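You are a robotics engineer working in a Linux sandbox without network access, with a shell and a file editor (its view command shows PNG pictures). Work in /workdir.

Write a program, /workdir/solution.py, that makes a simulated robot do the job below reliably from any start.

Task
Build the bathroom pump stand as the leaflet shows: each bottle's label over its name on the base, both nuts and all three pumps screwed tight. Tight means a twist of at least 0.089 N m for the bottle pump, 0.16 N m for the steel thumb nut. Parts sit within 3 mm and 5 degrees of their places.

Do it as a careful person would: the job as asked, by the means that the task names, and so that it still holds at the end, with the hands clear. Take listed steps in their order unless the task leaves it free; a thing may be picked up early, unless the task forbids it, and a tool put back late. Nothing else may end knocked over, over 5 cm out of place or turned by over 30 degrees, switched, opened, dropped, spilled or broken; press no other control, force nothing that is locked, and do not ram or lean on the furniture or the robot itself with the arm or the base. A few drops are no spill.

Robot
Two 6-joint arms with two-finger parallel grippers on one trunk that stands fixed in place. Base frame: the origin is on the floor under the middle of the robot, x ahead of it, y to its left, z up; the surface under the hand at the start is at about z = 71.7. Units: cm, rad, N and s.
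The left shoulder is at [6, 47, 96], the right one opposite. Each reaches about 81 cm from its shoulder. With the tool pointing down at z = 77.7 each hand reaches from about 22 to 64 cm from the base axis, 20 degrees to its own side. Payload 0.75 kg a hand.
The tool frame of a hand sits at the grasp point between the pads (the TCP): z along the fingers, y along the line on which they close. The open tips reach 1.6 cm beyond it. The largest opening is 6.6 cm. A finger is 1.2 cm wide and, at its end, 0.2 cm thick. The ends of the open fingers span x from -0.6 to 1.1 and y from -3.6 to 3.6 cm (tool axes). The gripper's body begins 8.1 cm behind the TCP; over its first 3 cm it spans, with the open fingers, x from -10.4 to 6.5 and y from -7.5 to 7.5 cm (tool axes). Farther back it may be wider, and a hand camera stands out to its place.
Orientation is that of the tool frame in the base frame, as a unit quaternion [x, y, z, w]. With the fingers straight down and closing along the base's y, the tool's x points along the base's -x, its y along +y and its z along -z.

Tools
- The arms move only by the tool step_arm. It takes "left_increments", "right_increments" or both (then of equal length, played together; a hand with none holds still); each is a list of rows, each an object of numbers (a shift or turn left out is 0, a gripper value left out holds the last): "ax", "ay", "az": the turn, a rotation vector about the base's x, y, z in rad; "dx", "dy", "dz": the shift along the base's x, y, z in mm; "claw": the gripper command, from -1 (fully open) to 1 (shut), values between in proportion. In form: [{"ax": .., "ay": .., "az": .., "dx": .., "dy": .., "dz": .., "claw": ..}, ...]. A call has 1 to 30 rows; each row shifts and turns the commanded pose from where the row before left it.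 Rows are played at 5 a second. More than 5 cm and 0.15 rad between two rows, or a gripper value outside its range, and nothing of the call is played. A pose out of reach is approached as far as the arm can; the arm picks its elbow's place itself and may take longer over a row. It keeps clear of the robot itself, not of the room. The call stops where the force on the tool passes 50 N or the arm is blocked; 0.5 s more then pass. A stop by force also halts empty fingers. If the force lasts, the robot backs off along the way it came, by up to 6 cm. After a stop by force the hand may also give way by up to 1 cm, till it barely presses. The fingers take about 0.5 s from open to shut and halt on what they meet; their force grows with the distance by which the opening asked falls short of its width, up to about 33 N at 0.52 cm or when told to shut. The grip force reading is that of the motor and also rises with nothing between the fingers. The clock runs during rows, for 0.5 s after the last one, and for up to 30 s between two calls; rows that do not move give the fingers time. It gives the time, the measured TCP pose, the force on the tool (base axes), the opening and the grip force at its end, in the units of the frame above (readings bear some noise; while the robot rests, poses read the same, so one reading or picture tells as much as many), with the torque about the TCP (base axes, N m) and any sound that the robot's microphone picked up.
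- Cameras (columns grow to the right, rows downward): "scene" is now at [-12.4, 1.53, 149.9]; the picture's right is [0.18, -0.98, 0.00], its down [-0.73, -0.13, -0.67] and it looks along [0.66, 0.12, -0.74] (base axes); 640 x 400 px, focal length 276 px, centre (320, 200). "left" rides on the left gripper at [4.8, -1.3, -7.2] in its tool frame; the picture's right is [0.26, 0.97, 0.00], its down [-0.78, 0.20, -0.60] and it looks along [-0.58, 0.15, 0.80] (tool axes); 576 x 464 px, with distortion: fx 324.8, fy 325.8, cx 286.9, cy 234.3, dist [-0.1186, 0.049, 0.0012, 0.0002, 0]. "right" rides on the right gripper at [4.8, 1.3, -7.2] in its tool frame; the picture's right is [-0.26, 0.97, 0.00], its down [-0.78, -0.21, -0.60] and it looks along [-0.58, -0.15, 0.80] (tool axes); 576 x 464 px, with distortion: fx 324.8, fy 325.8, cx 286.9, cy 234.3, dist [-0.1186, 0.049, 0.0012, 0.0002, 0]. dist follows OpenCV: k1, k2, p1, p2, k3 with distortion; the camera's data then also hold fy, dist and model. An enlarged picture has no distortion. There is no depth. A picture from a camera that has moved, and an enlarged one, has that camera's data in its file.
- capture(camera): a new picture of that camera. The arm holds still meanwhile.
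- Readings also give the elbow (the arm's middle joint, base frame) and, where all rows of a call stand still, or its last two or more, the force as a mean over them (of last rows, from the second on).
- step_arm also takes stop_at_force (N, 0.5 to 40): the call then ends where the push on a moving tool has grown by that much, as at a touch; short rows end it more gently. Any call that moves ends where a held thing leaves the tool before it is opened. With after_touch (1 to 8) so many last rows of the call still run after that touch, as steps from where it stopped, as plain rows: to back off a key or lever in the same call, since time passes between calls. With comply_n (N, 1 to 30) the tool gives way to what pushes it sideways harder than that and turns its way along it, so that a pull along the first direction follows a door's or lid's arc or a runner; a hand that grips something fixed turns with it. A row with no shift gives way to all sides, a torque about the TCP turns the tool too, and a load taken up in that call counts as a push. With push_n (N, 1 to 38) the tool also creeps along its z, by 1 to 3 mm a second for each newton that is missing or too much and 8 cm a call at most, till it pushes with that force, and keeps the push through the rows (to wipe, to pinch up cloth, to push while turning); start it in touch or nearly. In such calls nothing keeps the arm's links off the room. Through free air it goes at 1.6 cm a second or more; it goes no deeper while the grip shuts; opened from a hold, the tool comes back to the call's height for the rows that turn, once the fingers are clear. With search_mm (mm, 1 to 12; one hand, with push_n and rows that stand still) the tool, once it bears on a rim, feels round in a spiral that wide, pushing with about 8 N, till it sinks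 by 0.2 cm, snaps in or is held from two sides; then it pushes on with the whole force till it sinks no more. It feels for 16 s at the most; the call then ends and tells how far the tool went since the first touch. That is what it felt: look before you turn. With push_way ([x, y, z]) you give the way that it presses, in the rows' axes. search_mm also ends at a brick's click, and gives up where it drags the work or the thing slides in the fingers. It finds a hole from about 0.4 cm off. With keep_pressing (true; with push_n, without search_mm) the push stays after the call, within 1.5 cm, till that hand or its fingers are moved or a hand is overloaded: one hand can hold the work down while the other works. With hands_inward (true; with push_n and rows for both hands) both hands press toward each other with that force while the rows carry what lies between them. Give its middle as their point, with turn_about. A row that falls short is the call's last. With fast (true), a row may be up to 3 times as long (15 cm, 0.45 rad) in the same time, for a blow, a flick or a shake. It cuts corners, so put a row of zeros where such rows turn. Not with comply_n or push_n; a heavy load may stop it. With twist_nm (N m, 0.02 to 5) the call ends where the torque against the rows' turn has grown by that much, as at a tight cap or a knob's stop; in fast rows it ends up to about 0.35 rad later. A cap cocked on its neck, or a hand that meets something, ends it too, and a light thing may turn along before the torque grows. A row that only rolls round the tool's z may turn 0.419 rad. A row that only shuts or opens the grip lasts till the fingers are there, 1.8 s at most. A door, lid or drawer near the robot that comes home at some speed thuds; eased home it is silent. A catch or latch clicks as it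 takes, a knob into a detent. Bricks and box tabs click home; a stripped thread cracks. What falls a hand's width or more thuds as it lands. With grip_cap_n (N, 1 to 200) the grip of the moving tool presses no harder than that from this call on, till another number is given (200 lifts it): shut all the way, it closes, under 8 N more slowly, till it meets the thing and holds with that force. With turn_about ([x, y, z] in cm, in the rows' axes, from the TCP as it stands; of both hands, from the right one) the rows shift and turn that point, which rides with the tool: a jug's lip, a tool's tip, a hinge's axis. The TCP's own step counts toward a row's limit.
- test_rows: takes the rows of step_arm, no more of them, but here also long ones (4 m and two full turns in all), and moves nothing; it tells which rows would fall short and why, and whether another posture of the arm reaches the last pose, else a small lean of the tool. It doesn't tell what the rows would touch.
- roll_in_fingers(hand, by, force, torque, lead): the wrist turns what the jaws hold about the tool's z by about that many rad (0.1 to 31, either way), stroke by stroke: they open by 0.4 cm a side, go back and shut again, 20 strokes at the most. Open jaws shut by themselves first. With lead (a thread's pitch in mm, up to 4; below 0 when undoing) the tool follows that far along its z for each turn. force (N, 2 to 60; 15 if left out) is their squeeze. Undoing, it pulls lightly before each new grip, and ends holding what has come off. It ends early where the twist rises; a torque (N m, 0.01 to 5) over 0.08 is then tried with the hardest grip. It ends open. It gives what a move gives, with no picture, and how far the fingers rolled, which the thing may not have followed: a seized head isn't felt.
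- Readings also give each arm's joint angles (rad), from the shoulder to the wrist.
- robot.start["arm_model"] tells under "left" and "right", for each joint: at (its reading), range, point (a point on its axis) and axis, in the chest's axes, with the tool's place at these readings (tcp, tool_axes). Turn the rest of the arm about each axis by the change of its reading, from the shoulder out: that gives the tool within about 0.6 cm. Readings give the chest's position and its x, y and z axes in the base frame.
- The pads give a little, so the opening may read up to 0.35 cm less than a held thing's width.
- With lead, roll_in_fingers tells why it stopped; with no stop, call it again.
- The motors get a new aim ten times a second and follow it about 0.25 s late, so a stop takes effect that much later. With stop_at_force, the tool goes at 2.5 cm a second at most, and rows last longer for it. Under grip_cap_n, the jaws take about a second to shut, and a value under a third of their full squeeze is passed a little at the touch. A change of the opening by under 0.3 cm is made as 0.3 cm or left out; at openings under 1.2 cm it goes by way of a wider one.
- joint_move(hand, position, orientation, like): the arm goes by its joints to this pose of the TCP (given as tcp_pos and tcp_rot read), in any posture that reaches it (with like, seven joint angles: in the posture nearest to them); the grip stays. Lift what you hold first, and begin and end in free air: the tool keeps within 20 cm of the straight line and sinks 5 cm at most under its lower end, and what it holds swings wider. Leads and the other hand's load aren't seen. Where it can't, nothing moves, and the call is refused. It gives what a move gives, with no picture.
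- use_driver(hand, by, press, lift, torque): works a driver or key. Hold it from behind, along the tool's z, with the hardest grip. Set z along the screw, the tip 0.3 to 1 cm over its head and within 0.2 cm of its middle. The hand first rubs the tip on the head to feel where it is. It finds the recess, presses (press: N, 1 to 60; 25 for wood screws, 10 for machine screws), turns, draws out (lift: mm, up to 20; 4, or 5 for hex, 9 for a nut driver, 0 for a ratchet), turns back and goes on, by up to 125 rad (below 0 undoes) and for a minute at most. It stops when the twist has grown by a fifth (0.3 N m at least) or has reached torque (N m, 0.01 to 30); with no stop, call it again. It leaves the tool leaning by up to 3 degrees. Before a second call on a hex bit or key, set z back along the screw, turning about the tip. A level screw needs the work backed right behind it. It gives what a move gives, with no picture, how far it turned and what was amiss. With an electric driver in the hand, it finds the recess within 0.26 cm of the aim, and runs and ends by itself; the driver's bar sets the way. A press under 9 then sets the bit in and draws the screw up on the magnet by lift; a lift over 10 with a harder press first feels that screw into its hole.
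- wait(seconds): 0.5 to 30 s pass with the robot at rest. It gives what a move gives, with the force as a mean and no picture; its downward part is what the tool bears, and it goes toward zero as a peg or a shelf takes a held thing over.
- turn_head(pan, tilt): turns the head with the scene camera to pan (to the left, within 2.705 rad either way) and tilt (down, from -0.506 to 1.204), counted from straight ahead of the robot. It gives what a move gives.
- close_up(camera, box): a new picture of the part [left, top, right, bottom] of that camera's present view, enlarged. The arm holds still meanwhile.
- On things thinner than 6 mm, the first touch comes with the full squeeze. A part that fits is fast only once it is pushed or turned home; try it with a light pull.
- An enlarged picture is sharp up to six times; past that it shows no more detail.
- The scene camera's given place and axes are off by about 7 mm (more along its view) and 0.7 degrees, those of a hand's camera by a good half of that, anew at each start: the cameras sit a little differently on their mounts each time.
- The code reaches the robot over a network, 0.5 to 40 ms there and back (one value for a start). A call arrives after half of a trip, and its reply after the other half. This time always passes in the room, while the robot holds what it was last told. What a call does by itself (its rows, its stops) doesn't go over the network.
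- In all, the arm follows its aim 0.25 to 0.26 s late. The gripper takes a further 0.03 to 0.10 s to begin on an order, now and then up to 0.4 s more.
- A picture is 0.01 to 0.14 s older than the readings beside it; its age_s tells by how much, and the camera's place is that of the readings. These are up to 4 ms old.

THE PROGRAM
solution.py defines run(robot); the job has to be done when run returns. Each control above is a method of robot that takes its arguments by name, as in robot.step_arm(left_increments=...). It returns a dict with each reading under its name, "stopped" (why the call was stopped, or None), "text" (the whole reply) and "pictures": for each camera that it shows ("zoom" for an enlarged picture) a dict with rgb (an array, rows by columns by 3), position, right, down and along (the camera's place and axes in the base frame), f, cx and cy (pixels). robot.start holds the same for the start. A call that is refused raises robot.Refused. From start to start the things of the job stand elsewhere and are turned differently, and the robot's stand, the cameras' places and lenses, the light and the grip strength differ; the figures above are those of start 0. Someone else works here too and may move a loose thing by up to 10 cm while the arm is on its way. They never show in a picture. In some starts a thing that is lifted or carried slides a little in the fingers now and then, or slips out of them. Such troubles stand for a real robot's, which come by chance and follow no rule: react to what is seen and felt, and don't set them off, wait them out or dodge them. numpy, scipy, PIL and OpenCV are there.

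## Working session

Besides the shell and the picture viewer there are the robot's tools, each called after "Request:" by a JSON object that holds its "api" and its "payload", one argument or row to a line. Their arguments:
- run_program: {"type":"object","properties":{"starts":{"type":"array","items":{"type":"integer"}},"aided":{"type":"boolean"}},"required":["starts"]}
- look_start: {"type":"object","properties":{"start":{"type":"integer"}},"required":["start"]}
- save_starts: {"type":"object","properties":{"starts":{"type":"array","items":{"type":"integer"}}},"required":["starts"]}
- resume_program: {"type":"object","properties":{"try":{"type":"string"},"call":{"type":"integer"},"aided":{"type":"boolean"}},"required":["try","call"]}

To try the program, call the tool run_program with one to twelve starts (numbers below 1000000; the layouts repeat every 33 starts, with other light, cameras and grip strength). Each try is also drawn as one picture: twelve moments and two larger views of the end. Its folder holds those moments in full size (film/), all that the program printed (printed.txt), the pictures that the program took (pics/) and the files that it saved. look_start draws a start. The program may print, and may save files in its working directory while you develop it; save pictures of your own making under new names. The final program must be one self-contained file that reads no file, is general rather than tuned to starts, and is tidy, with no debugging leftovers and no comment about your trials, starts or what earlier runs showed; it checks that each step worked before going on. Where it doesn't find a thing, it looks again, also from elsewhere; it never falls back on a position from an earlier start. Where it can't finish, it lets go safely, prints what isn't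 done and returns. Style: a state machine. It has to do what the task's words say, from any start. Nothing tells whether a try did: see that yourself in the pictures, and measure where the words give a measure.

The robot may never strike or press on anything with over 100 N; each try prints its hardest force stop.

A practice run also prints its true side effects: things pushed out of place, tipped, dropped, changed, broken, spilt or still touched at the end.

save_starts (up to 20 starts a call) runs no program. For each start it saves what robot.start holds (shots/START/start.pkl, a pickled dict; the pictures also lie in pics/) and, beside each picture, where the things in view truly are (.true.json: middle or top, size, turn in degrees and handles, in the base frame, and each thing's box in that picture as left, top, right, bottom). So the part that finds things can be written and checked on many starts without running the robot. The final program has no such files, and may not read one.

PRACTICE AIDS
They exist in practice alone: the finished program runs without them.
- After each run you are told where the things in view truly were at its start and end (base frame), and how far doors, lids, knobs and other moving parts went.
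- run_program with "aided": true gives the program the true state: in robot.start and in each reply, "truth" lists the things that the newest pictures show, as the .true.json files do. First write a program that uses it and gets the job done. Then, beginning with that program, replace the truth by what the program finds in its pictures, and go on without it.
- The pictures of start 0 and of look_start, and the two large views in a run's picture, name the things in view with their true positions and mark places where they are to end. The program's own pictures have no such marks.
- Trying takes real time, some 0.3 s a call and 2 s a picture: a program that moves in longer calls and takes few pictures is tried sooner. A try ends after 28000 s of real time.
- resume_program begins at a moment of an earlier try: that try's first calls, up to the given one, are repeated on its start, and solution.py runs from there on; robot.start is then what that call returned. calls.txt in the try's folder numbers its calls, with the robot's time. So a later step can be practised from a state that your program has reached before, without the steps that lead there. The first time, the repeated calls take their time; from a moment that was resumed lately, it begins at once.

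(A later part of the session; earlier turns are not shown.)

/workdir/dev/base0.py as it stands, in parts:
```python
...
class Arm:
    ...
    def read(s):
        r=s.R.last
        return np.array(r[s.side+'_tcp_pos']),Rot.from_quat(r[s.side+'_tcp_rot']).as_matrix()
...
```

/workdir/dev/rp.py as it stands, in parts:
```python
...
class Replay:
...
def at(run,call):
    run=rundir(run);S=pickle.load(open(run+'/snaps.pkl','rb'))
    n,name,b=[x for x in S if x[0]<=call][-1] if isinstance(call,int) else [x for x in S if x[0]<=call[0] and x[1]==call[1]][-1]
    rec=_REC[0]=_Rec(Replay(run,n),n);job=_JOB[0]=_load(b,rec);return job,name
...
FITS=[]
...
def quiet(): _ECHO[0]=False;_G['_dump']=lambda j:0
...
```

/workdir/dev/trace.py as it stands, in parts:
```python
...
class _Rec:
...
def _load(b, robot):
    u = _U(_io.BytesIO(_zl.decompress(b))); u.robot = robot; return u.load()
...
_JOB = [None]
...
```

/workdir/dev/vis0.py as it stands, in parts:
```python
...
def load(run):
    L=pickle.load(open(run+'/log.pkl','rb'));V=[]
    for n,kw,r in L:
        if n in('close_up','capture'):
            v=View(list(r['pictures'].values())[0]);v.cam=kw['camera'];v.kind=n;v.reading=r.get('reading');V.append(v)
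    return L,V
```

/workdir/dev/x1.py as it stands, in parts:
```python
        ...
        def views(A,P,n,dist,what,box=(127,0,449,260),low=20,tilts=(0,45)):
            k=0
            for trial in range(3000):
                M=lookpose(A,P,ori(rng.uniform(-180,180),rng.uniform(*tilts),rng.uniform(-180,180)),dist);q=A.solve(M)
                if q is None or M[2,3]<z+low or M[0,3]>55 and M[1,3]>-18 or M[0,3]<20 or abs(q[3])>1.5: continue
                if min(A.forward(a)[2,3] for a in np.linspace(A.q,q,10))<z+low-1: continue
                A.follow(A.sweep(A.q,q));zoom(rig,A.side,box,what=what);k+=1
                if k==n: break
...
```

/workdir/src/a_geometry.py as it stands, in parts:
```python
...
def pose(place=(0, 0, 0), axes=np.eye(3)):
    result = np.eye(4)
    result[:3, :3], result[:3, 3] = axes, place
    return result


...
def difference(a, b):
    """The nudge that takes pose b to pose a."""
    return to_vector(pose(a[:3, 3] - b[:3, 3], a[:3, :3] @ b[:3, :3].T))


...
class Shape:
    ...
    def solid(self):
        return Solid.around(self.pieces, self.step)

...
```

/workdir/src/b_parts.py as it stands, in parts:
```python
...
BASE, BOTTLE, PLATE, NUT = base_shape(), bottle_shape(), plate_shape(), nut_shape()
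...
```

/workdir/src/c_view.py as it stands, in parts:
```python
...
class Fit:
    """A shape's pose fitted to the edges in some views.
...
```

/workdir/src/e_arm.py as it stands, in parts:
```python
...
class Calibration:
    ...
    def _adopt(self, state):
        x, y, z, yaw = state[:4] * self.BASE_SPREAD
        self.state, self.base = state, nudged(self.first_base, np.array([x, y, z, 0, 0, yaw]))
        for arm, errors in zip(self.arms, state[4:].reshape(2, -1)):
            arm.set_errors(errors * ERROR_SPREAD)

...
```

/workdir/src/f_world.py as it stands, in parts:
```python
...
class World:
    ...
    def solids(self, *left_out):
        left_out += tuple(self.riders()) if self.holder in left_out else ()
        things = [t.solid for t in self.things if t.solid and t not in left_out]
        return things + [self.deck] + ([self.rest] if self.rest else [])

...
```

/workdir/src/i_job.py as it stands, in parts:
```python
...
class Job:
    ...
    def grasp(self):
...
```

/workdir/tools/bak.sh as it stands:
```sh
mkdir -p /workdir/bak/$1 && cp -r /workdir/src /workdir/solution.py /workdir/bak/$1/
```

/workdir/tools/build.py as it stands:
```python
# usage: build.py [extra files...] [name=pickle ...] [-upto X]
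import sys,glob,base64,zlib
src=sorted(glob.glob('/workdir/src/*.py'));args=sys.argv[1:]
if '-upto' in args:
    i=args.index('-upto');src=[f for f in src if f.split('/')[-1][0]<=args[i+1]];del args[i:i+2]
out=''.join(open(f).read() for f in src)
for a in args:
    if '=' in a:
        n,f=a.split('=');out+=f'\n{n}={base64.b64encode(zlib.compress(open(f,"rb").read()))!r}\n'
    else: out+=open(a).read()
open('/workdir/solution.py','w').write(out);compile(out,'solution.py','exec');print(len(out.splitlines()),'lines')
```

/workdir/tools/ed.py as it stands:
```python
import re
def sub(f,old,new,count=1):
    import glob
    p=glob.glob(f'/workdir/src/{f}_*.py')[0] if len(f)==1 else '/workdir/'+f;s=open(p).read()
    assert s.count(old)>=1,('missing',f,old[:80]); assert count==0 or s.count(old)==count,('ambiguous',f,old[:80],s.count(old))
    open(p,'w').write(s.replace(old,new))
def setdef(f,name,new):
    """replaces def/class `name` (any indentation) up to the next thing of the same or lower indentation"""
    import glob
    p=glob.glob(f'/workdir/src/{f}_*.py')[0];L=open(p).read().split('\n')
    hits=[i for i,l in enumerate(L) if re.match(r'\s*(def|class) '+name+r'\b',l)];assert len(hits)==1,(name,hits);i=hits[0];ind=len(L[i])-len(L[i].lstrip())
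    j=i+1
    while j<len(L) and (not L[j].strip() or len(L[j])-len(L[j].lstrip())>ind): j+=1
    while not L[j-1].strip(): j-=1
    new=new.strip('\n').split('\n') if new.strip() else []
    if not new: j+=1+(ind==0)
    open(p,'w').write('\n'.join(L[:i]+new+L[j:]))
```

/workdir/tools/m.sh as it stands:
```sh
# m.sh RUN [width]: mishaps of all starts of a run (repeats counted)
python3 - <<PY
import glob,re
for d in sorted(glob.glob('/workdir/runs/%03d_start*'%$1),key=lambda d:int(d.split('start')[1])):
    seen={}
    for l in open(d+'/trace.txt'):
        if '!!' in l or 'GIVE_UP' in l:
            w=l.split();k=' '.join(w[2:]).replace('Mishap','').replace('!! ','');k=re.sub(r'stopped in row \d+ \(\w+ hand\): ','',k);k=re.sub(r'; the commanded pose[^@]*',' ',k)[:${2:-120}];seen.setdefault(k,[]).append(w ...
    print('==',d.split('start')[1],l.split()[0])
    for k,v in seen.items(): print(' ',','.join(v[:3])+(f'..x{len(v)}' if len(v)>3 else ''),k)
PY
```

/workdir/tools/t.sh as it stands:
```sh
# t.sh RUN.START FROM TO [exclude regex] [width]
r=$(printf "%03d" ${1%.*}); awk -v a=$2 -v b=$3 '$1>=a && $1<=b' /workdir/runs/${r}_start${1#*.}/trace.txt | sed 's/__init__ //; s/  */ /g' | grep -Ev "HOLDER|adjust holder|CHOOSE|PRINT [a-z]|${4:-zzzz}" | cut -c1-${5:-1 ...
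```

```bash
cd /workdir && sed -n 60,180p src/c_view.py
```

```text
                break
            shown[shown] = ~solid.hides(points[shown], self.eye)
        return shown

    def sample(self, pixels, image=None):
        """The colours at a two-dimensional array of pixel places."""
        pixels = pixels.astype(np.float32)
        image = self.smooth if image is None else image
        return cv2.remap(image, pixels[..., 0], pixels[..., 1], cv2.INTER_LINEAR,
                         borderMode=cv2.BORDER_REPLICATE)

    def look_up(self, points, others=(), image=None):
        """The colours of those points that the picture shows."""
        pixels = self.project(points[self.shows(points, others)])
        return self.sample(pixels[None], image)[0] if len(pixels) else []

    def outline(self, shape, where, others=()):
        """Place, pixel, outward normal and tone of the edge samples that should be in view."""
        place, slope, normal, tone = shape.outline(where, self.camera)
        keep = self.shows(place, others)
        return place[keep], slope[keep] * self.f + self.centre, normal[keep], tone[keep]

    def find_edges(self, pixels, normal, tone, reach):
        """Looks along each normal for the best edge; gives its offset and its strength, 0 to 1."""
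        offsets = np.arange(-reach - 1, reach + 1.01, 0.5)
        line = pixels[:, None] + offsets[:, None] * normal[:, None]
        aside = 1.5 * (normal[:, ::-1] * (1, -1))[:, None]
        profile = (self.sample(line - aside) + self.sample(line) + self.sample(line + aside)) / 3
        rise = profile[:, 2:] - profile[:, :-2]
        step = norm(rise, axis=2) * (rise.sum(2) * tone[:, None] <= 0)
        inner, offsets = step[:, 1:-1], offsets[2:-2]
        peaks = np.where((inner >= step[:, 2:]) & (inner > step[:, :-2]), inner, 0)
        best = (peaks / (peaks + 15) * np.exp(-0.5 * (offsets / (0.6 * reach)) ** 2)).argmax(1)
        rows = np.arange(len(pixels))
        before, top, after = (step[rows, best + k] for k in range(3))
        fine = 0.25 * (before - after) / np.minimum(before - 2 * top + after, -1e-6)
        strength = peaks[rows, best]
        return np.where(strength > 0, offsets[best] + fine, 0), strength / (strength + 10)


class Fit:
    """A shape's pose fitted to the edges in some views.

    spread tells how far the pose, or else the pivot, may be off (a nudge); reach how far an edge is
    sought at first. Of the count edge samples that should show, quality is the share that was found.
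    """

    FINEST = 0.12

    def __init__(self, shape, guess, views, spread, reach=0.5, others=(), pivot=None):
        root = (np.eye(6) if pivot is None else lever(guess, pivot)) / np.c_[list(spread)]
        prior, self.pose = root.T @ root, guess
        self.quality, self.count, self.information = 0.0, 0, np.zeros((6, 6))
        rounds = int(np.ceil(np.log(self.FINEST / reach) / np.log(0.62))) + 1
        for width in reach * 0.62 ** np.arange(rounds):
            found = [m for m in (self._measure(shape, v, width, others) for v in views) if m]
            if not found:
                self.quality, self.count = 0.0, 0
                return
            slope, offset, strength, scatter = (np.concatenate(column) for column in zip(*found))
            pull = prior @ difference(guess, self.pose)
            change = np.zeros(6)
            for _ in range(6):
                weight = strength / (1 + ((offset - slope @ change) / scatter) ** 2) ** 2
                self.information = slope.T @ (slope * weight[:, None])
                change = np.linalg.solve(self.information + prior, slope.T @ (weight * offset) + pull)
            self.pose = nudged(self.pose, change)
            hits = (np.abs(offset - slope @ change) < 1) & (strength > 0.3)
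            self.quality, self.count = hits.mean(), len(hits)

    def _measure(self, shape, view, width, others):
        """How each sample moves with the pose, and where its edge is, in units of its tolerance."""
        place, pixels, normal, tone = view.outline(shape, self.pose, others)
        if not len(place):
            return None
        depth = (place - view.eye) @ view.camera[:3, 2]
        scale = view.f / np.median(depth)
        tolerance = max(1.0, self.FINEST / 2 * scale)
        reach = int(np.clip(width * scale, 2 * tolerance, 45) + 0.5)
        inward = -((pixels - view.centre) * normal).sum(1)
        gradient = np.c_[view.f * normal, inward] @ view.camera[:3, :3].T / depth[:, None]
        slope = np.c_[gradient, np.cross(place - self.pose[:3, 3], gradient)]
        offset, strength = view.find_edges(pixels, normal, tone, reach)
        return slope / tolerance, offset / tolerance, strength, np.full(len(place), 0.3 * reach / tolerance)


def refitted(fit, shape, views, spread, others):
    """A fit, or a clearly better one that starts a little beside it."""
    steps = np.diag([0.35, 0.35, 0, 0, 0, 0.5 / norm(shape.solid.at(fit.pose).points[:, :2].std(0))])[[0, 1, 5, 2]]
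    steps[3, :3] = 0.4 * unit(views[0].eye - fit.pose[:3, 3])
    for step, sign in itertools.product(steps, (-1, 1)):
        if fit.quality < 0.8:
            other = Fit(shape, nudged(fit.pose, sign * step), views, spread, 0.4, others)
            fit = other if other.quality > fit.quality + 0.06 and other.count > 0.8 * fit.count else fit
    return fit


class Drift:
    """The small nudge between where the scene camera sees the stand and where an arm finds it."""

    SPREAD = np.array([0.25, 0.25, 0.06, 0.001, 0.001, 0.006])

    def __init__(self, arm):
        self.arm, self.q = arm, arm.q
        self.information, self.pull = np.diag(1 / self.SPREAD ** 2), np.zeros(6)

    def holds_for(self, arm):
        return arm is self.arm and np.abs(arm.q - self.q).max() < 0.7

    def add(self, stand, fit, nudge, pivot, floor):
        """Takes in a nudge of a fitted pose. At the pivot, the fit is no more exact than the floor."""
        forth = lever(fit.pose, pivot)
        back, slope = np.linalg.inv(forth), lever(stand, pivot)
        weight = 0.25 * back.T @ fit.information @ back
        weight = weight @ np.linalg.inv(np.eye(6) + np.diag(np.square(floor)) @ weight)
        self.information = self.information + slope.T @ weight @ slope
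        self.pull = self.pull + slope.T @ weight @ forth @ nudge

    @property
    def nudge(self):
        return np.linalg.solve(self.information, self.pull)
```

```bash
cd /workdir && sh tools/bak.sh m >/dev/null; python3 - <<'E'
exec(open('/workdir/tools/ed.py').read())
setdef('h','adjust','''
    def adjust(self, thing, views, spread, least=15):
        """Corrects a thing's pose a little; tells False if it should show in these views and doesn't."""
        others = self.world.solids(thing)
        fit = Fit(thing.shape, thing.pose, views, spread, 0.5, others)
        if thing in self.world.nuts:
            sight, sink = fit.pose[:3, 3] - views[0].eye, self.world.table - NUT.solid.at(fit.pose).low[2]
            on_table = Fit(NUT, pose(sink / sight[2] * sight) @ fit.pose, views, spread, 0.5, others)
            fit = on_table if on_table.quality > fit.quality + 0.1 and on_table.count > 0.8 * fit.count else fit
        if fit.count >= least and fit.quality > 0.8 * thing.kind.quality:
            self._adopt(thing, fit.pose)
            return True
        return fit.count < least
''')
E
cat > dev/g_2.py <<'E'
exec(open('/workdir/dev/rp.py').read());quiet()
class Stop(BaseException): pass
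N=0
for run in sys.argv[1:]:
    if not os.path.exists(run+'/snaps.pkl'): continue
    S=pickle.load(open(run+'/snaps.pkl','rb'));r=os.path.basename(run)
    for n,st,b in S:
        if st!='GRASP': continue
        rec=_REC[0]=_Rec(Replay(run,n),n);job=_JOB[0]=_load(b,rec)
        if job.thing.kind.name!='nut': continue
        old=job.eyes.adjust
        def adjust(thing,views,spread,least=15):
            global N
            FITS.clear();ok=old(thing,views,spread);a,b=FITS[0][0],FITS[1][0];N+=1
            if b.quality>a.quality+.05 or not ok: print(r,n,ok,f'{a.quality:.2f} {a.count} > {b.quality:.2f} {b.count}',difference(b.pose,a.pose)[:3].round(2),'z',round(a.pose[2,3]-job.world.table,2),flush=True)
            raise Stop
        job.eyes.adjust=adjust
        try: job.grasp()
        except (Stop,Diverged,Mishap): pass
        FITS.clear()
print(N)
E
OMP_NUM_THREADS=1 timeout 550 python3 dev/g_2.py runs/049_* runs/048_* 2>&1 | tail -30
```

```text
049_start148 539 False 0.01 67 > 0.01 67 [-0.05  0.01 -0.01] z 0.01
049_start91 328 False 0.00 66 > 0.00 67 [0.05 0.02 0.06] z -0.06
049_start95 487 True 0.72 68 > 0.94 68 [ 0.77 -0.17 -0.39] z 0.43
048_start62 457 True 0.87 68 > 0.94 67 [-0.12  0.02  0.08] z -0.06
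54
```

```bash
cd /workdir && python3 tools/build.py dev/trace.py && python3 -c "import ast;ast.parse(open('solution.py').read())" && df -h /workdir | tail -1
```

```text
3152 lines
/dev/vda        252G   21G   62G  25% /
```

Request:
{"api": "run_program", "payload": {
  "starts": [124,114,93,148,103,95,136,147,181,190,192,223],
  "aided": true
}}

```text
start 124: the program ran to its end; ended at 1268 s after 1159 calls; force stops 0; side effects: none; picture: runs/050_start124/film.png
truly, at the start (base frame, cm): pump stand base middle [37.8, 7.1, 78.0], turned -134.0 degrees; square shampoo bottle middle [59.0, 44.1, 77.8], turned 131.0 degrees; square conditioner bottle middle [51.2, 33.1, 77.8], turned -170.0 degrees; square body wash bottle middle [40.6, 35.9, 77.8], turned -2.0 degrees; collar plate middle [56.9, 8.8, 72.9], turned -89.0 degrees; bottle pump middle [51.3, -8.4, 72.4], turned -93.0 degrees; bottle pump middle [58.3, -40.9, 72.6], turned -20.0 degrees; bottle pump middle [65.4, -29.9, 72.4], turned -23.0 degrees; steel thumb nut middle [33.2, -31.7, 71.8], turned 163.0 degrees; steel thumb nut middle [42.3, -41.3, 71.8], turned -52.0 degrees; wooden pump holder middle [54.3, -25.6, 76.5], turned -91.0 degrees; wooden plate rest middle [56.9, 8.8, 71.9], turned -89.0 degrees; pump stand leaflet middle [72.7, 5.3, 84.4], turned -91.0 degrees
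truly, at the end (base frame, cm): pump stand base middle [35.8, 5.0, 78.0], turned -141.0 degrees; square shampoo bottle middle [40.6, 8.9, 78.6], turned -142.0 degrees; square conditioner bottle middle [35.8, 5.0, 78.6], turned -142.0 degrees; square body wash bottle middle [31.0, 1.1, 78.6], turned -142.0 degrees; collar plate middle [35.9, 5.0, 83.4], turned 39.0 degrees; bottle pump middle [35.4, 5.5, 81.3], turned -141.0 degrees; bottle pump middle [30.6, 1.6, 81.3], turned -140.0 degrees; bottle pump middle [40.2, 9.5, 81.3], turned -140.0 degrees; steel thumb nut middle [26.9, -2.2, 84.3], turned 16.0 degrees; steel thumb nut middle [44.7, 12.3, 84.3], turned -123.0 degrees
calls 1159 clock 1268 cpu 160 mishaps 0 PRINT The pump stand is built.

start 114: the program ran to its end; ended at 1355 s after 1252 calls; force stops 0; side effects: none; picture: runs/050_start114/film.png
truly, at the start (base frame, cm): pump stand base middle [25.4, 18.8, 78.1], turned 128.0 degrees; square shampoo bottle middle [34.6, 64.2, 77.9], turned -173.0 degrees; square conditioner bottle middle [35.4, 50.6, 73.5], turned -23.0 degrees; square body wash bottle middle [44.1, 33.7, 75.1], turned -39.0 degrees; collar plate middle [40.8, 29.7, 73.0], turned -59.0 degrees; bottle pump middle [45.0, -13.3, 73.5], turned 169.0 degrees; bottle pump middle [41.9, -27.3, 72.6], turned 119.0 degrees; bottle pump middle [55.3, -24.9, 72.6], turned -45.0 degrees; steel thumb nut middle [46.8, 11.3, 71.9], turned 114.0 degrees; steel thumb nut middle [58.7, 12.5, 71.9], turned -106.0 degrees; wooden plate rest middle [40.5, 29.8, 72.0], turned -58.0 degrees; pump stand leaflet middle [62.2, 33.1, 84.4], turned -59.0 degrees; wooden pump holder middle [49.0, -12.1, 76.6], turned -78.0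 degrees
truly, at the end (base frame, cm): pump stand base middle [29.9, 13.4, 78.1], turned 128.0 degrees; square shampoo bottle middle [33.7, 8.5, 78.7], turned 126.0 degrees; square conditioner bottle middle [29.9, 13.4, 78.7], turned 126.0 degrees; square body wash bottle middle [26.1, 18.3, 78.7], turned 126.0 degrees; collar plate middle [29.9, 13.4, 83.5], turned -52.0 degrees; bottle pump middle [30.4, 13.8, 81.4], turned 126.0 degrees; bottle pump middle [26.6, 18.7, 81.4], turned 128.0 degrees; bottle pump middle [34.2, 8.9, 81.4], turned 128.0 degrees; steel thumb nut middle [36.9, 4.3, 84.4], turned -126.0 degrees; steel thumb nut middle [22.8, 22.5, 84.4], turned 15.0 degrees
calls 1252 clock 1354 cpu 202 mishaps 1 PRINT The pump stand is built.

start 93: the program ran to its end; ended at 1258 s after 1138 calls; force stops 0; side effects: none; picture: runs/050_start93/film.png
truly, at the start (base frame, cm): pump stand base middle [44.9, 6.7, 79.2], turned 126.0 degrees; square shampoo bottle middle [59.1, 30.8, 79.0], turned -23.0 degrees; square conditioner bottle middle [48.5, 45.0, 79.0], turned -94.0 degrees; square body wash bottle middle [31.4, 31.8, 79.0], turned 24.0 degrees; collar plate middle [61.2, 8.4, 74.1], turned -95.0 degrees; bottle pump middle [42.0, -24.2, 73.7], turned -50.0 degrees; bottle pump middle [62.7, -40.0, 74.6], turned -148.0 degrees; bottle pump middle [34.4, -35.8, 74.1], turned -151.0 degrees; steel thumb nut middle [54.1, -9.0, 73.0], turned -27.0 degrees; steel thumb nut middle [39.9, -41.3, 73.0], turned -118.0 degrees; wooden pump holder middle [56.1, -29.8, 77.7], turned -73.0 degrees; wooden plate rest middle [61.2, 8.4, 73.1], turned -95.0 degrees
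truly, at the end (base frame, cm): pump stand base middle [36.4, 3.5, 79.2], turned 105.0 degrees; square shampoo bottle middle [38.1, -2.5, 79.8], turned 104.0 degrees; square conditioner bottle middle [36.4, 3.5, 79.8], turned 104.0 degrees; square body wash bottle middle [34.8, 9.4, 79.8], turned 104.0 degrees; collar plate middle [36.5, 3.4, 84.6], turned -75.0 degrees; bottle pump middle [37.1, 3.7, 82.5], turned 106.0 degrees; bottle pump middle [38.7, -2.3, 82.5], turned 105.0 degrees; bottle pump middle [35.5, 9.6, 82.5], turned 106.0 degrees; steel thumb nut middle [39.5, -7.6, 85.5], turned 69.0 degrees; steel thumb nut middle [33.4, 14.6, 85.5], turned -20.0 degrees
calls 1138 clock 1258 cpu 164 mishaps 2 PRINT The pump stand is built.

start 148: the program ran to its end; ended at 1234 s after 1163 calls; force stops 0; side effects: none; picture: runs/050_start148/film.png
truly, at the start (base frame, cm): pump stand base middle [25.8, 12.6, 79.2], turned -114.0 degrees; square shampoo bottle middle [23.1, 62.2, 79.0], turned -80.0 degrees; square conditioner bottle middle [34.5, 36.1, 79.0], turned -70.0 degrees; square body wash bottle middle [47.1, 57.3, 79.0], turned -17.0 degrees; collar plate middle [49.7, 18.0, 74.1], turned -81.0 degrees; bottle pump middle [34.3, -23.0, 73.8], turned 52.0 degrees; bottle pump middle [60.1, -14.2, 73.8], turned -153.0 degrees; bottle pump middle [35.1, -11.9, 73.8], turned 179.0 degrees; steel thumb nut middle [36.2, -39.8, 73.0], turned -71.0 degrees; wooden plate rest middle [49.7, 18.0, 73.1], turned -81.0 degrees; pump stand leaflet middle [69.9, 18.7, 85.6], turned -82.0 degrees; wooden pump holder middle [52.0, -17.2, 77.7], turned -78.0 degrees
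truly, at the end (base frame, cm): pump stand base middle [27.0, 16.7, 79.2], turned -114.0 degrees; square shampoo bottle middle [29.5, 22.3, 79.8], turned -116.0 degrees; square conditioner bottle middle [27.0, 16.7, 79.8], turned -115.0 degrees; square body wash bottle middle [24.5, 11.0, 79.8], turned -115.0 degrees; collar plate middle [27.0, 16.8, 84.6], turned -114.0 degrees; bottle pump middle [23.9, 11.3, 82.5], turned -114.0 degrees; bottle pump middle [28.9, 22.6, 82.5], turned -115.0 degrees; bottle pump middle [26.4, 17.0, 82.5], turned -114.0 degrees; steel thumb nut middle [31.7, 27.2, 85.5], turned 92.0 degrees; steel thumb nut middle [22.3, 6.2, 85.5], turned 164.0 degrees
calls 1163 clock 1234 cpu 157 mishaps 1 PRINT The pump stand is built.

start 103: the program ran to its end; ended at 1216 s after 1155 calls; force stops 0; side effects: none; picture: runs/050_start103/film.png
truly, at the start (base frame, cm): pump stand base middle [33.7, 8.1, 78.5], turned 72.0 degrees; square shampoo bottle middle [43.3, 28.5, 78.2], turned 125.0 degrees; square conditioner bottle middle [51.3, 39.1, 78.2], turned 150.0 degrees; square body wash bottle middle [33.6, 37.1, 78.2], turned -92.0 degrees; collar plate middle [53.9, 9.9, 73.4], turned -76.0 degrees; bottle pump middle [39.4, 4.7, 72.8], turned 136.0 degrees; bottle pump middle [56.9, -6.8, 73.1], turned 74.0 degrees; bottle pump middle [38.1, -3.0, 73.6], turned 24.0 degrees; steel thumb nut middle [51.6, -44.0, 72.2], turned 97.0 degrees; steel thumb nut middle [51.0, -7.1, 72.2], turned 141.0 degrees; wooden plate rest middle [53.9, 9.9, 72.3], turned -76.0 degrees; wooden pump holder middle [61.0, -21.3, 76.9], turned -76.0 degrees
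truly, at the end (base frame, cm): pump stand base middle [32.7, 5.7, 78.5], turned 71.0 degrees; square shampoo bottle middle [30.8, -0.2, 79.0], turned 71.0 degrees; square conditioner bottle middle [32.7, 5.7, 79.0], turned 70.0 degrees; square body wash bottle middle [34.7, 11.5, 79.0], turned 70.0 degrees; collar plate middle [32.7, 5.8, 83.8], turned 71.0 degrees; bottle pump middle [33.4, 5.5, 81.8], turned 72.0 degrees; bottle pump middle [35.4, 11.3, 81.8], turned 68.0 degrees; bottle pump middle [31.5, -0.4, 81.8], turned 72.0 degrees; steel thumb nut middle [29.0, -5.2, 84.8], turned 161.0 degrees; steel thumb nut middle [36.5, 16.6, 84.8], turned 157.0 degrees
calls 1155 clock 1215 cpu 114 mishaps 1 PRINT The pump stand is built.

start 95: the program ran to its end; ended at 1271 s after 1187 calls; force stops 0; side effects: none; picture: runs/050_start95/film.png
truly, at the start (base frame, cm): pump stand base middle [33.2, -4.6, 78.9], turned 82.0 degrees; square shampoo bottle middle [43.5, 25.9, 78.7], turned -145.0 degrees; square conditioner bottle middle [29.1, 26.5, 78.7], turned -26.0 degrees; square body wash bottle middle [58.6, 22.5, 78.7], turned 103.0 degrees; collar plate middle [47.3, 1.8, 73.8], turned -82.0 degrees; bottle pump middle [51.1, -48.4, 73.5], turned 107.0 degrees; bottle pump middle [56.0, -19.4, 73.5], turned -108.0 degrees; bottle pump middle [26.3, -32.6, 73.5], turned 98.0 degrees; steel thumb nut middle [30.1, -38.0, 72.7], turned 66.0 degrees; steel thumb nut middle [70.9, -32.4, 72.7], turned 174.0 degrees; wooden plate rest middle [47.3, 1.8, 72.8], turned -82.0 degrees; wooden pump holder middle [54.8, -32.2, 77.4], turned -87.0 degrees; pump stand leaflet middle [75.9, 1.0, 85.2], turned -82.0 degrees
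truly, at the end (base frame, cm): pump stand base middle [32.9, -4.9, 78.9], turned 81.0 degrees; square shampoo bottle middle [32.0, -11.0, 79.5], turned 80.0 degrees; square conditioner bottle middle [32.9, -4.9, 79.5], turned 80.0 degrees; square body wash bottle middle [33.8, 1.2, 79.5], turned 80.0 degrees; collar plate middle [32.9, -5.0, 84.3], turned -98.0 degrees; bottle pump middle [32.6, -11.1, 82.2], turned 82.0 degrees; bottle pump middle [33.6, -5.0, 82.2], turned 82.0 degrees; bottle pump middle [34.5, 1.1, 82.2], turned 83.0 degrees; steel thumb nut middle [31.2, -16.3, 85.2], turned 133.0 degrees; steel thumb nut middle [34.6, 6.5, 85.2], turned -108.0 degrees
calls 1187 clock 1270 cpu 139 mishaps 1 PRINT The pump stand is built.

start 136: the program ran to its end; ended at 1191 s after 1156 calls; force stops 0; side effects: none; picture: runs/050_start136/film.png
truly, at the start (base frame, cm): pump stand base middle [33.7, 8.1, 78.5], turned 72.0 degrees; square shampoo bottle middle [43.3, 28.5, 78.2], turned 125.0 degrees; square conditioner bottle middle [51.3, 39.1, 78.2], turned 150.0 degrees; square body wash bottle middle [33.6, 37.1, 78.2], turned -92.0 degrees; collar plate middle [53.9, 9.9, 73.4], turned -76.0 degrees; bottle pump middle [39.9, 4.2, 73.0], turned 137.0 degrees; bottle pump middle [56.9, -6.4, 72.8], turned 83.0 degrees; bottle pump middle [37.6, -3.3, 73.0], turned 64.0 degrees; steel thumb nut middle [51.6, -44.0, 72.2], turned 97.0 degrees; steel thumb nut middle [51.0, -7.1, 72.2], turned 141.0 degrees; wooden plate rest middle [53.9, 9.9, 72.3], turned -76.0 degrees; wooden pump holder middle [61.0, -21.3, 76.9], turned -76.0 degrees; pump stand leaflet middle [76.0, 11.1, 84.8], turned -83.0 degrees
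truly, at the end (base frame, cm): pump stand base middle [30.8, 15.6, 78.5], turned 70.0 degrees; square shampoo bottle middle [28.7, 9.8, 79.0], turned 69.0 degrees; square conditioner bottle middle [30.8, 15.6, 79.0], turned 69.0 degrees; square body wash bottle middle [33.0, 21.4, 79.0], turned 69.0 degrees; collar plate middle [30.8, 15.5, 83.8], turned 70.0 degrees; bottle pump middle [31.5, 15.4, 81.8], turned 70.0 degrees; bottle pump middle [33.6, 21.2, 81.8], turned 70.0 degrees; bottle pump middle [29.4, 9.5, 81.8], turned 72.0 degrees; steel thumb nut middle [26.9, 4.8, 84.8], turned 142.0 degrees; steel thumb nut middle [34.8, 26.4, 84.8], turned -160.0 degrees
calls 1156 clock 1191 cpu 112 mishaps 0 PRINT The pump stand is built.

start 147: the program ran to its end; ended at 1297 s after 1130 calls; force stops 0; side effects: none; picture: runs/050_start147/film.png
truly, at the start (base frame, cm): pump stand base middle [25.4, 18.8, 78.1], turned 128.0 degrees; square shampoo bottle middle [34.6, 64.2, 77.9], turned -173.0 degrees; square conditioner bottle middle [39.9, 50.1, 73.5], turned -47.0 degrees; square body wash bottle middle [44.1, 33.8, 75.1], turned -38.0 degrees; collar plate middle [40.9, 29.7, 73.0], turned -60.0 degrees; bottle pump middle [45.0, -13.3, 73.5], turned 169.0 degrees; bottle pump middle [41.7, -27.4, 72.6], turned 118.0 degrees; bottle pump middle [55.3, -24.9, 72.6], turned -45.0 degrees; steel thumb nut middle [46.8, 11.3, 71.9], turned 114.0 degrees; steel thumb nut middle [58.7, 12.5, 71.9], turned -106.0 degrees; wooden plate rest middle [40.8, 29.8, 72.0], turned -59.0 degrees; wooden pump holder middle [49.0, -12.1, 76.6], turned -78.0 degrees; pump stand leaflet middle [62.2, 33.1, 84.4], turned -59.0 degrees
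truly, at the end (base frame, cm): pump stand base middle [30.0, 13.4, 78.1], turned 128.0 degrees; square shampoo bottle middle [33.8, 8.5, 78.7], turned 126.0 degrees; square conditioner bottle middle [30.0, 13.4, 78.7], turned 126.0 degrees; square body wash bottle middle [26.2, 18.3, 78.7], turned 126.0 degrees; collar plate middle [30.0, 13.3, 83.5], turned -53.0 degrees; bottle pump middle [30.6, 13.8, 81.4], turned 128.0 degrees; bottle pump middle [34.3, 8.9, 81.4], turned 129.0 degrees; bottle pump middle [26.8, 18.7, 81.4], turned 129.0 degrees; steel thumb nut middle [37.0, 4.3, 84.4], turned -127.0 degrees; steel thumb nut middle [23.0, 22.5, 84.4], turned 16.0 degrees
calls 1130 clock 1297 cpu 190 mishaps 1 PRINT The pump stand is built.

start 181: the program ran to its end; ended at 1259 s after 1180 calls; force stops 0; side effects: none; picture: runs/050_start181/film.png
truly, at the start (base frame, cm): pump stand base middle [25.7, 12.7, 79.2], turned -114.0 degrees; square shampoo bottle middle [23.1, 62.2, 79.0], turned -80.0 degrees; square conditioner bottle middle [34.5, 36.1, 79.0], turned -70.0 degrees; square body wash bottle middle [47.1, 57.3, 79.0], turned -17.0 degrees; collar plate middle [49.7, 18.0, 74.1], turned -81.0 degrees; bottle pump middle [34.3, -23.0, 73.8], turned 52.0 degrees; bottle pump middle [60.1, -14.2, 73.8], turned -153.0 degrees; bottle pump middle [35.1, -11.8, 73.8], turned 179.0 degrees; steel thumb nut middle [61.2, -21.7, 73.0], turned -140.0 degrees; steel thumb nut middle [36.2, -39.8, 73.0], turned -71.0 degrees; wooden pump holder middle [52.0, -17.2, 77.7], turned -78.0 degrees; wooden plate rest middle [49.7, 18.0, 73.1], turned -81.0 degrees; pump stand leaflet middle [69.9, 18.7, 85.6], turned -82.0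 degrees
truly, at the end (base frame, cm): pump stand base middle [27.3, 16.0, 79.2], turned -114.0 degrees; square shampoo bottle middle [29.9, 21.7, 79.8], turned -116.0 degrees; square conditioner bottle middle [27.3, 16.0, 79.8], turned -116.0 degrees; square body wash bottle middle [24.7, 10.4, 79.8], turned -116.0 degrees; collar plate middle [27.3, 16.0, 84.6], turned -114.0 degrees; bottle pump middle [24.1, 10.7, 82.5], turned -114.0 degrees; bottle pump middle [29.3, 22.0, 82.5], turned -115.0 degrees; bottle pump middle [26.7, 16.3, 82.5], turned -114.0 degrees; steel thumb nut middle [32.1, 26.5, 85.5], turned 96.0 degrees; steel thumb nut middle [22.6, 5.6, 85.5], turned 149.0 degrees
calls 1180 clock 1258 cpu 166 mishaps 0 PRINT The pump stand is built.

start 190: the program ran to its end; ended at 1337 s after 1226 calls; force stops 0; side effects: none; picture: runs/050_start190/film.png
truly, at the start (base frame, cm): pump stand base middle [37.8, 7.1, 78.0], turned -134.0 degrees; square shampoo bottle middle [59.0, 44.2, 77.8], turned 131.0 degrees; square conditioner bottle middle [51.2, 33.1, 77.8], turned -170.0 degrees; square body wash bottle middle [40.6, 35.9, 77.8], turned -2.0 degrees; collar plate middle [56.9, 8.8, 72.9], turned -89.0 degrees; bottle pump middle [51.4, -7.8, 72.6], turned -92.0 degrees; bottle pump middle [59.0, -41.1, 72.4], turned -20.0 degrees; bottle pump middle [64.7, -29.6, 72.6], turned -21.0 degrees; steel thumb nut middle [33.3, -31.7, 71.8], turned 163.0 degrees; steel thumb nut middle [42.3, -41.3, 71.8], turned -52.0 degrees; wooden plate rest middle [56.9, 8.8, 71.9], turned -89.0 degrees; wooden pump holder middle [54.3, -25.6, 76.5], turned -91.0 degrees; pump stand leaflet middle [72.6, 5.3, 84.4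], turned -91.0 degrees
truly, at the end (base frame, cm): pump stand base middle [37.9, 6.9, 78.0], turned -152.0 degrees; square shampoo bottle middle [43.3, 9.7, 78.6], turned -154.0 degrees; square conditioner bottle middle [37.8, 6.9, 78.6], turned -154.0 degrees; square body wash bottle middle [32.4, 4.0, 78.6], turned -154.0 degrees; collar plate middle [37.9, 6.9, 83.4], turned 28.0 degrees; bottle pump middle [37.5, 7.5, 81.3], turned -151.0 degrees; bottle pump middle [32.1, 4.6, 81.3], turned -153.0 degrees; bottle pump middle [43.0, 10.3, 81.3], turned -151.0 degrees; steel thumb nut middle [27.7, 1.5, 84.3], turned -12.0 degrees; steel thumb nut middle [48.0, 12.2, 84.3], turned 150.0 degrees
calls 1226 clock 1337 cpu 182 mishaps 1 PRINT The pump stand is built.

start 192: the program ran to its end; ended at 578 s after 361 calls; force stops 0; side effects: none; picture: runs/050_start192/film.png
truly, at the start (base frame, cm): pump stand base middle [44.9, 6.7, 79.2], turned 126.0 degrees; square shampoo bottle middle [59.1, 30.8, 79.0], turned -23.0 degrees; square conditioner bottle middle [48.5, 45.0, 79.0], turned -94.0 degrees; square body wash bottle middle [31.4, 31.8, 79.0], turned 24.0 degrees; collar plate middle [61.2, 8.4, 74.1], turned -95.0 degrees; bottle pump middle [42.4, -24.8, 73.5], turned -51.0 degrees; bottle pump middle [62.7, -40.0, 74.6], turned -148.0 degrees; bottle pump middle [34.7, -35.5, 74.0], turned -151.0 degrees; steel thumb nut middle [54.1, -9.0, 73.0], turned -27.0 degrees; steel thumb nut middle [39.8, -41.2, 73.0], turned -118.0 degrees; wooden pump holder middle [56.1, -29.8, 77.7], turned -73.0 degrees; wooden plate rest middle [61.2, 8.4, 73.1], turned -95.0 degrees
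truly, at the end (base frame, cm): pump stand base middle [39.2, 4.9, 79.2], turned 109.0 degrees; square shampoo bottle middle [41.1, -0.9, 79.8], turned 109.0 degrees; square conditioner bottle middle [39.1, 4.9, 79.8], turned 109.0 degrees; square body wash bottle middle [37.2, 10.8, 79.8], turned 109.0 degrees; collar plate middle [62.4, 8.0, 74.1], turned -99.0 degrees; bottle pump middle [42.4, -24.8, 73.5], turned -51.0 degrees; bottle pump middle [62.7, -40.0, 74.6], turned -148.0 degrees; bottle pump middle [34.7, -35.5, 74.0], turned -151.0 degrees; steel thumb nut middle [54.1, -9.0, 73.0], turned -27.0 degrees; steel thumb nut middle [39.8, -41.2, 73.0], turned -118.0 degrees
calls 361 clock 578 cpu 198 mishaps 6 PRINT Not done: the plate isn't in place; the nut isn't in place; the nut isn't in place; the pump isn't in place; the pump isn't in place; the pump isn't in place

start 223: the program ran to its end; ended at 1326 s after 1211 calls; force stops 0; side effects: none; picture: runs/050_start223/film.png
truly, at the start (base frame, cm): pump stand base middle [37.8, 7.1, 78.0], turned -134.0 degrees; square shampoo bottle middle [59.0, 44.1, 77.8], turned 131.0 degrees; square conditioner bottle middle [51.2, 33.1, 77.8], turned -170.0 degrees; square body wash bottle middle [40.6, 35.9, 77.8], turned -2.0 degrees; collar plate middle [56.9, 8.8, 72.9], turned -89.0 degrees; bottle pump middle [51.4, -7.9, 72.6], turned -92.0 degrees; bottle pump middle [58.4, -40.8, 72.6], turned -19.0 degrees; bottle pump middle [64.7, -29.6, 72.6], turned -21.0 degrees; steel thumb nut middle [33.2, -31.7, 71.8], turned 163.0 degrees; steel thumb nut middle [42.3, -41.3, 71.8], turned -52.0 degrees; wooden plate rest middle [56.9, 8.8, 71.9], turned -89.0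 degrees; pump stand leaflet middle [72.7, 5.3, 84.4], turned -91.0 degrees; wooden pump holder middle [54.3, -25.6, 76.5], turned -91.0 degrees
truly, at the end (base frame, cm): pump stand base middle [35.6, 5.3, 78.0], turned -143.0 degrees; square shampoo bottle middle [40.5, 9.1, 78.6], turned -144.0 degrees; square conditioner bottle middle [35.6, 5.3, 78.6], turned -144.0 degrees; square body wash bottle middle [30.7, 1.5, 78.6], turned -144.0 degrees; collar plate middle [35.6, 5.3, 83.4], turned 37.0 degrees; bottle pump middle [35.2, 5.8, 81.3], turned -142.0 degrees; bottle pump middle [30.3, 2.1, 81.3], turned -143.0 degrees; bottle pump middle [40.1, 9.6, 81.3], turned -142.0 degrees; steel thumb nut middle [26.5, -1.7, 84.3], turned 12.0 degrees; steel thumb nut middle [44.7, 12.3, 84.3], turned -21.0 degrees
calls 1211 clock 1325 cpu 153 mishaps 0 PRINT The pump stand is built.
```

```bash
cd /workdir; sh tools/m.sh 50; sh tools/t.sh 50.192 60 361 'fit<|steer|press|find ' 220 | grep -v -E 'see_stand|see_load|SEAT|EXAMINE (nut|pump)|examine (nut|pump)' | cut -c1-200 | head -120
```

```text
== 93 1138
  113 SHOVE - ('the hand is held back') @ take_stock<follow<pass_through<shove
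  212 EXAMINE conditioner ("the bottle isn't where it was thought") @ examine
== 95 1187
  1144 GRASP holder ("the holder isn't where it was") @ grasp
== 103 1155
  1005 GRASP pump0 ("the fingers didn't close on the pump") @ _take_hold<grasp
== 114 1252
  84 EXAMINE pump1 ("the pump isn't where it was thought") @ examine
== 124 1159
== 136 1156
== 147 1130
  68 EXAMINE pump1 ("the pump isn't where it was thought") @ examine
== 148 1163
  163 GRASP body ('the held thing left the tool @ play<follow<pass_through<grasp
== 181 1180
== 190 1226
  74 EXAMINE pump2 ("the pump isn't where it was thought") @ examine
== 192 361
  87 EXAMINE pump2 ("the pump isn't where it was thought") @ examine
  140 SHOVE - ('the hand is held back') @ take_stock<follow<pass_through<shove
  142 RECOVER - ('the hand is held back') @ take_stock<follow<glide<_travel<park<recover
  253 EXAMINE conditioner ("the bottle isn't where it was thought") @ examine
  311 GRASP plate ('the held thing left the tool @ play<follow<pass_through<grasp
  348 EXAMINE plate ("the plate isn't where it was thought") @ examine
  360 GIVE_UP -
== 223 1211
 72 108 EXAMINE plate
 77 117 examine plate (61.61,7.40,73.79 y84.5 t0.1) ERR[ 0.41 -1. -0.06] y-95 t0 w0.00 frontTrue 
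 77 117 EXAMINE shampoo
 83 124 examine shampoo (59.84,29.72,72.23 y-24.0 t0.1) ERR[ 0.76 -1.08 -0.07] y-23 t0 w0.71 frontTrue 
 87 128 RECOVER pump2
 88 136 REVIEW pump2
 94 136 EXAMINE conditioner
 98 147 examine conditioner (32.18,31.12,72.26 y24.3 t0.1) ERR[ 0.78 -0.68 -0.04] y24 t0 w-0.33 frontTrue cpu6
 98 147 EXAMINE body
 102 158 examine body (49.29,44.12,72.23 y-96.0 t0.2) ERR[ 0.8 -0.86 -0.07] y-94 t0 w0.18 frontTrue cpu7
 102 158 EXAMINE holder
 107 171 examine holder (55.98,-30.70,72.32 y106.2 t0.1) ERR[-0.11 -0.9 -0.03] y-73 t0 w0.00 frontTrue cpu7
 107 171 EXPLORE pump2
 110 185 EXPLORE pump2
 112 191 EXPLORE pump2
 115 202 EXPLORE pump2
 118 214 EXPLORE pump2
 120 220 EXPLORE pump2
 123 229 EXPLORE pump2
 125 236 EXPLORE pump2
 128 245 SHOVE -
 138 261 set_opening left 0.0 -> 5.29 grip33.2 
 140 264 !! SHOVE - Mishap('the hand is held back') @ take_stock<follow<pass_through<shove
 140 264 RECOVER -
 142 269 !! RECOVER - Mishap('the hand is held back') @ take_stock<follow<glide<_travel<park<recover
 142 269 RECOVER -
 142 269 REVIEW -
 152 283 EXAMINE plate
 157 297 examine plate (61.56,7.39,73.80 y84.5 t0.4) ERR[ 0.36 -1.01 -0.05] y-95 t0 w0.00 frontTrue cpu6
 157 297 route body l w4.6 t0 o2.0 c0.2 @32,31 -> l w4.6 t0 o0.8 c1.3 slot6 
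 157 297 GRASP body
 160 306 adjust body True (32.10,31.25,72.31 y24.2 t0.2) ERR[ 0.71 -0.57 0.01] y24 t0 
 163 311 set_opening left 0.0 -> 4.49 grip33.2 
 164 313 CARRY body
 177 324 lower to 0.50 at 1.47 
 178 326 lower to 2.90 at 2.84 
 187 333 lower to 0.50 at 1.94 
 188 335 lower to 2.90 at 2.65 
 197 342 lower to 0.50 at 1.50 
 198 356 feel_in 0.10 clock: 356.1 left_tcp_pos: [37.99, 11.4, 83.97] left_tcp_rot: [-0.141, 0.989, 0.025, -0.034] left_wrist_force: [-2.0, 1.2, 3.4] left_mean force: [-1.78, 1.56, 8 
 198 356 RELEASE body
 203 360 fit_mounted body (6.29,-0.01,0.80 y-0.0 t0.1) TRUE z0.8 y0 t0 
 203 360 REVIEW body
 209 360 route shampoo l w4.6 t20 o2.0 c0.2 @60,30 -> l w4.6 t20 o0.8 c1.3 slot-6 
 209 360 GRASP shampoo
 212 370 adjust shampoo True (59.90,29.74,72.29 y-23.5 t0.2) ERR[ 0.83 -1.06 -0.01] y-23 t0 
 220 379 set_opening left 0.0 -> 4.49 grip32.6 
 221 381 CARRY shampoo
 236 394 lower to 0.50 at 0.89 
 237 395 lower to -0.30 at 0.11 
 237 395 RELEASE shampoo
 242 400 fit_mounted shampoo (-6.22,-0.02,0.69 y0.3 t0.1) TRUE z0.8 y0 t0 
 242 400 REVIEW shampoo
 248 400 EXAMINE conditioner
 253 416 examine conditioner None w0.18 frontFalse 
 253 416 !! EXAMINE conditioner Mishap("the bottle isn't where it was thought") @ examine
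 253 416 RECOVER conditioner
 254 419 REVIEW conditioner
 260 419 EXAMINE conditioner
 264 430 examine conditioner (49.37,44.17,72.24 y-95.7 t0.1) ERR[ 0.88 -0.82 -0.06] y-94 t0 w0.21 frontTrue cpu5
 264 430 route conditioner l w4.6 t0 o2.0 c0.2 @49,44 -> l w4.6 t0 o2.0 c0.4 slot0 
 264 430 GRASP conditioner
 267 440 adjust conditioner True (49.31,44.10,72.31 y-95.4 t0.3) ERR[ 0.83 -0.87 0.01] y-94 t0 
 274 448 set_opening left 0.0 -> 4.49 grip32.9 
 275 450 CARRY conditioner
 290 464 lower to 0.50 at 0.13 
 290 464 RELEASE conditioner
 295 468 fit_mounted conditioner (-0.04,-0.04,0.78 y-0.0 t0.2) TRUE z0.8 y0 t0 
 295 468 REVIEW conditioner
 301 468 route plate None 
 301 468 blockers plate: [] 
 301 468 route plate bold l w4.8 t14 o0.8 c2.8 @62,7 -> l w4.8 t15 o1.8 c0.4 slot0 
 301 468 GRASP plate
 304 476 adjust plate True (61.61,7.29,73.90 y84.4 t0.2) ERR[ 0.41 -1.11 0.05] y-95 t0 
 310 484 set_opening left 0.0 -> 4.6 grip32.7 
 311 486 !! GRASP plate Mishap('stopped in row 9 (left hand): the held thing left the tool; the commanded pose is now the measured one') @ play<follow<pass_through<grasp
 311 486 RECOVER plate
 313 491 REVIEW plate
 320 491 fit_mounted plate None TRUE z1.5 y152 t0 
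 320 491 EXAMINE plate
 324 502 examine plate (62.75,7.00,73.79 y80.2 t0.1) ERR[ 0.35 -1. -0.06] y-99 t0 w0.00 frontTrue cpu7
 324 502 route plate None 
 324 502 blockers plate: [] 
 324 502 route plate bold None 
 324 502 blockers plate: [] 
 325 513 REVIEW -
 332 513 fit_mounted plate None TRUE z1.5 y152 t0 
 332 513 EXAMINE plate
 336 525 examine plate (62.76,7.01,73.79 y80.3 t0.1) ERR[ 0.36 -0.99 -0.06] y-99 t0 w0.00 frontTrue cpu7
 336 525 route plate None 
 336 525 blockers plate: [] 
 336 525 route plate bold None 
 336 525 blockers plate: [] 
 337 536 REVIEW -
 344 536 fit_mounted plate None TRUE z1.5 y152 t0 
 344 536 EXAMINE plate
 348 548 examine plate None w0.00 frontTrue 
 348 548 !! EXAMINE plate Mishap("the plate isn't where it was thought") @ examine
 348 548 RECOVER plate
 349 553 REVIEW plate
 356 553 fit_mounted plate None TRUE z1.5 y152 t0 
 356 553 EXAMINE plate
 360 564 examine plate (63.80,13.16,73.79 y80.3 t0.6) ERR[ 1.4 5.16 -0.06] y-99 t0 w0.00 frontTrue cpu10
 360 564 route plate None 
 360 564 blockers plate: [] 
 360 564 route plate bold None 
 360 564 blockers plate: [] 
 360 564 GIVE_UP -
 360 564 FINISH -
 361 578 PRINT Not done: the plate isn't in place; the nut isn't in place; the nut isn't in place; the pump isn't in place; the pump isn't in place; the pump isn't in place
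```

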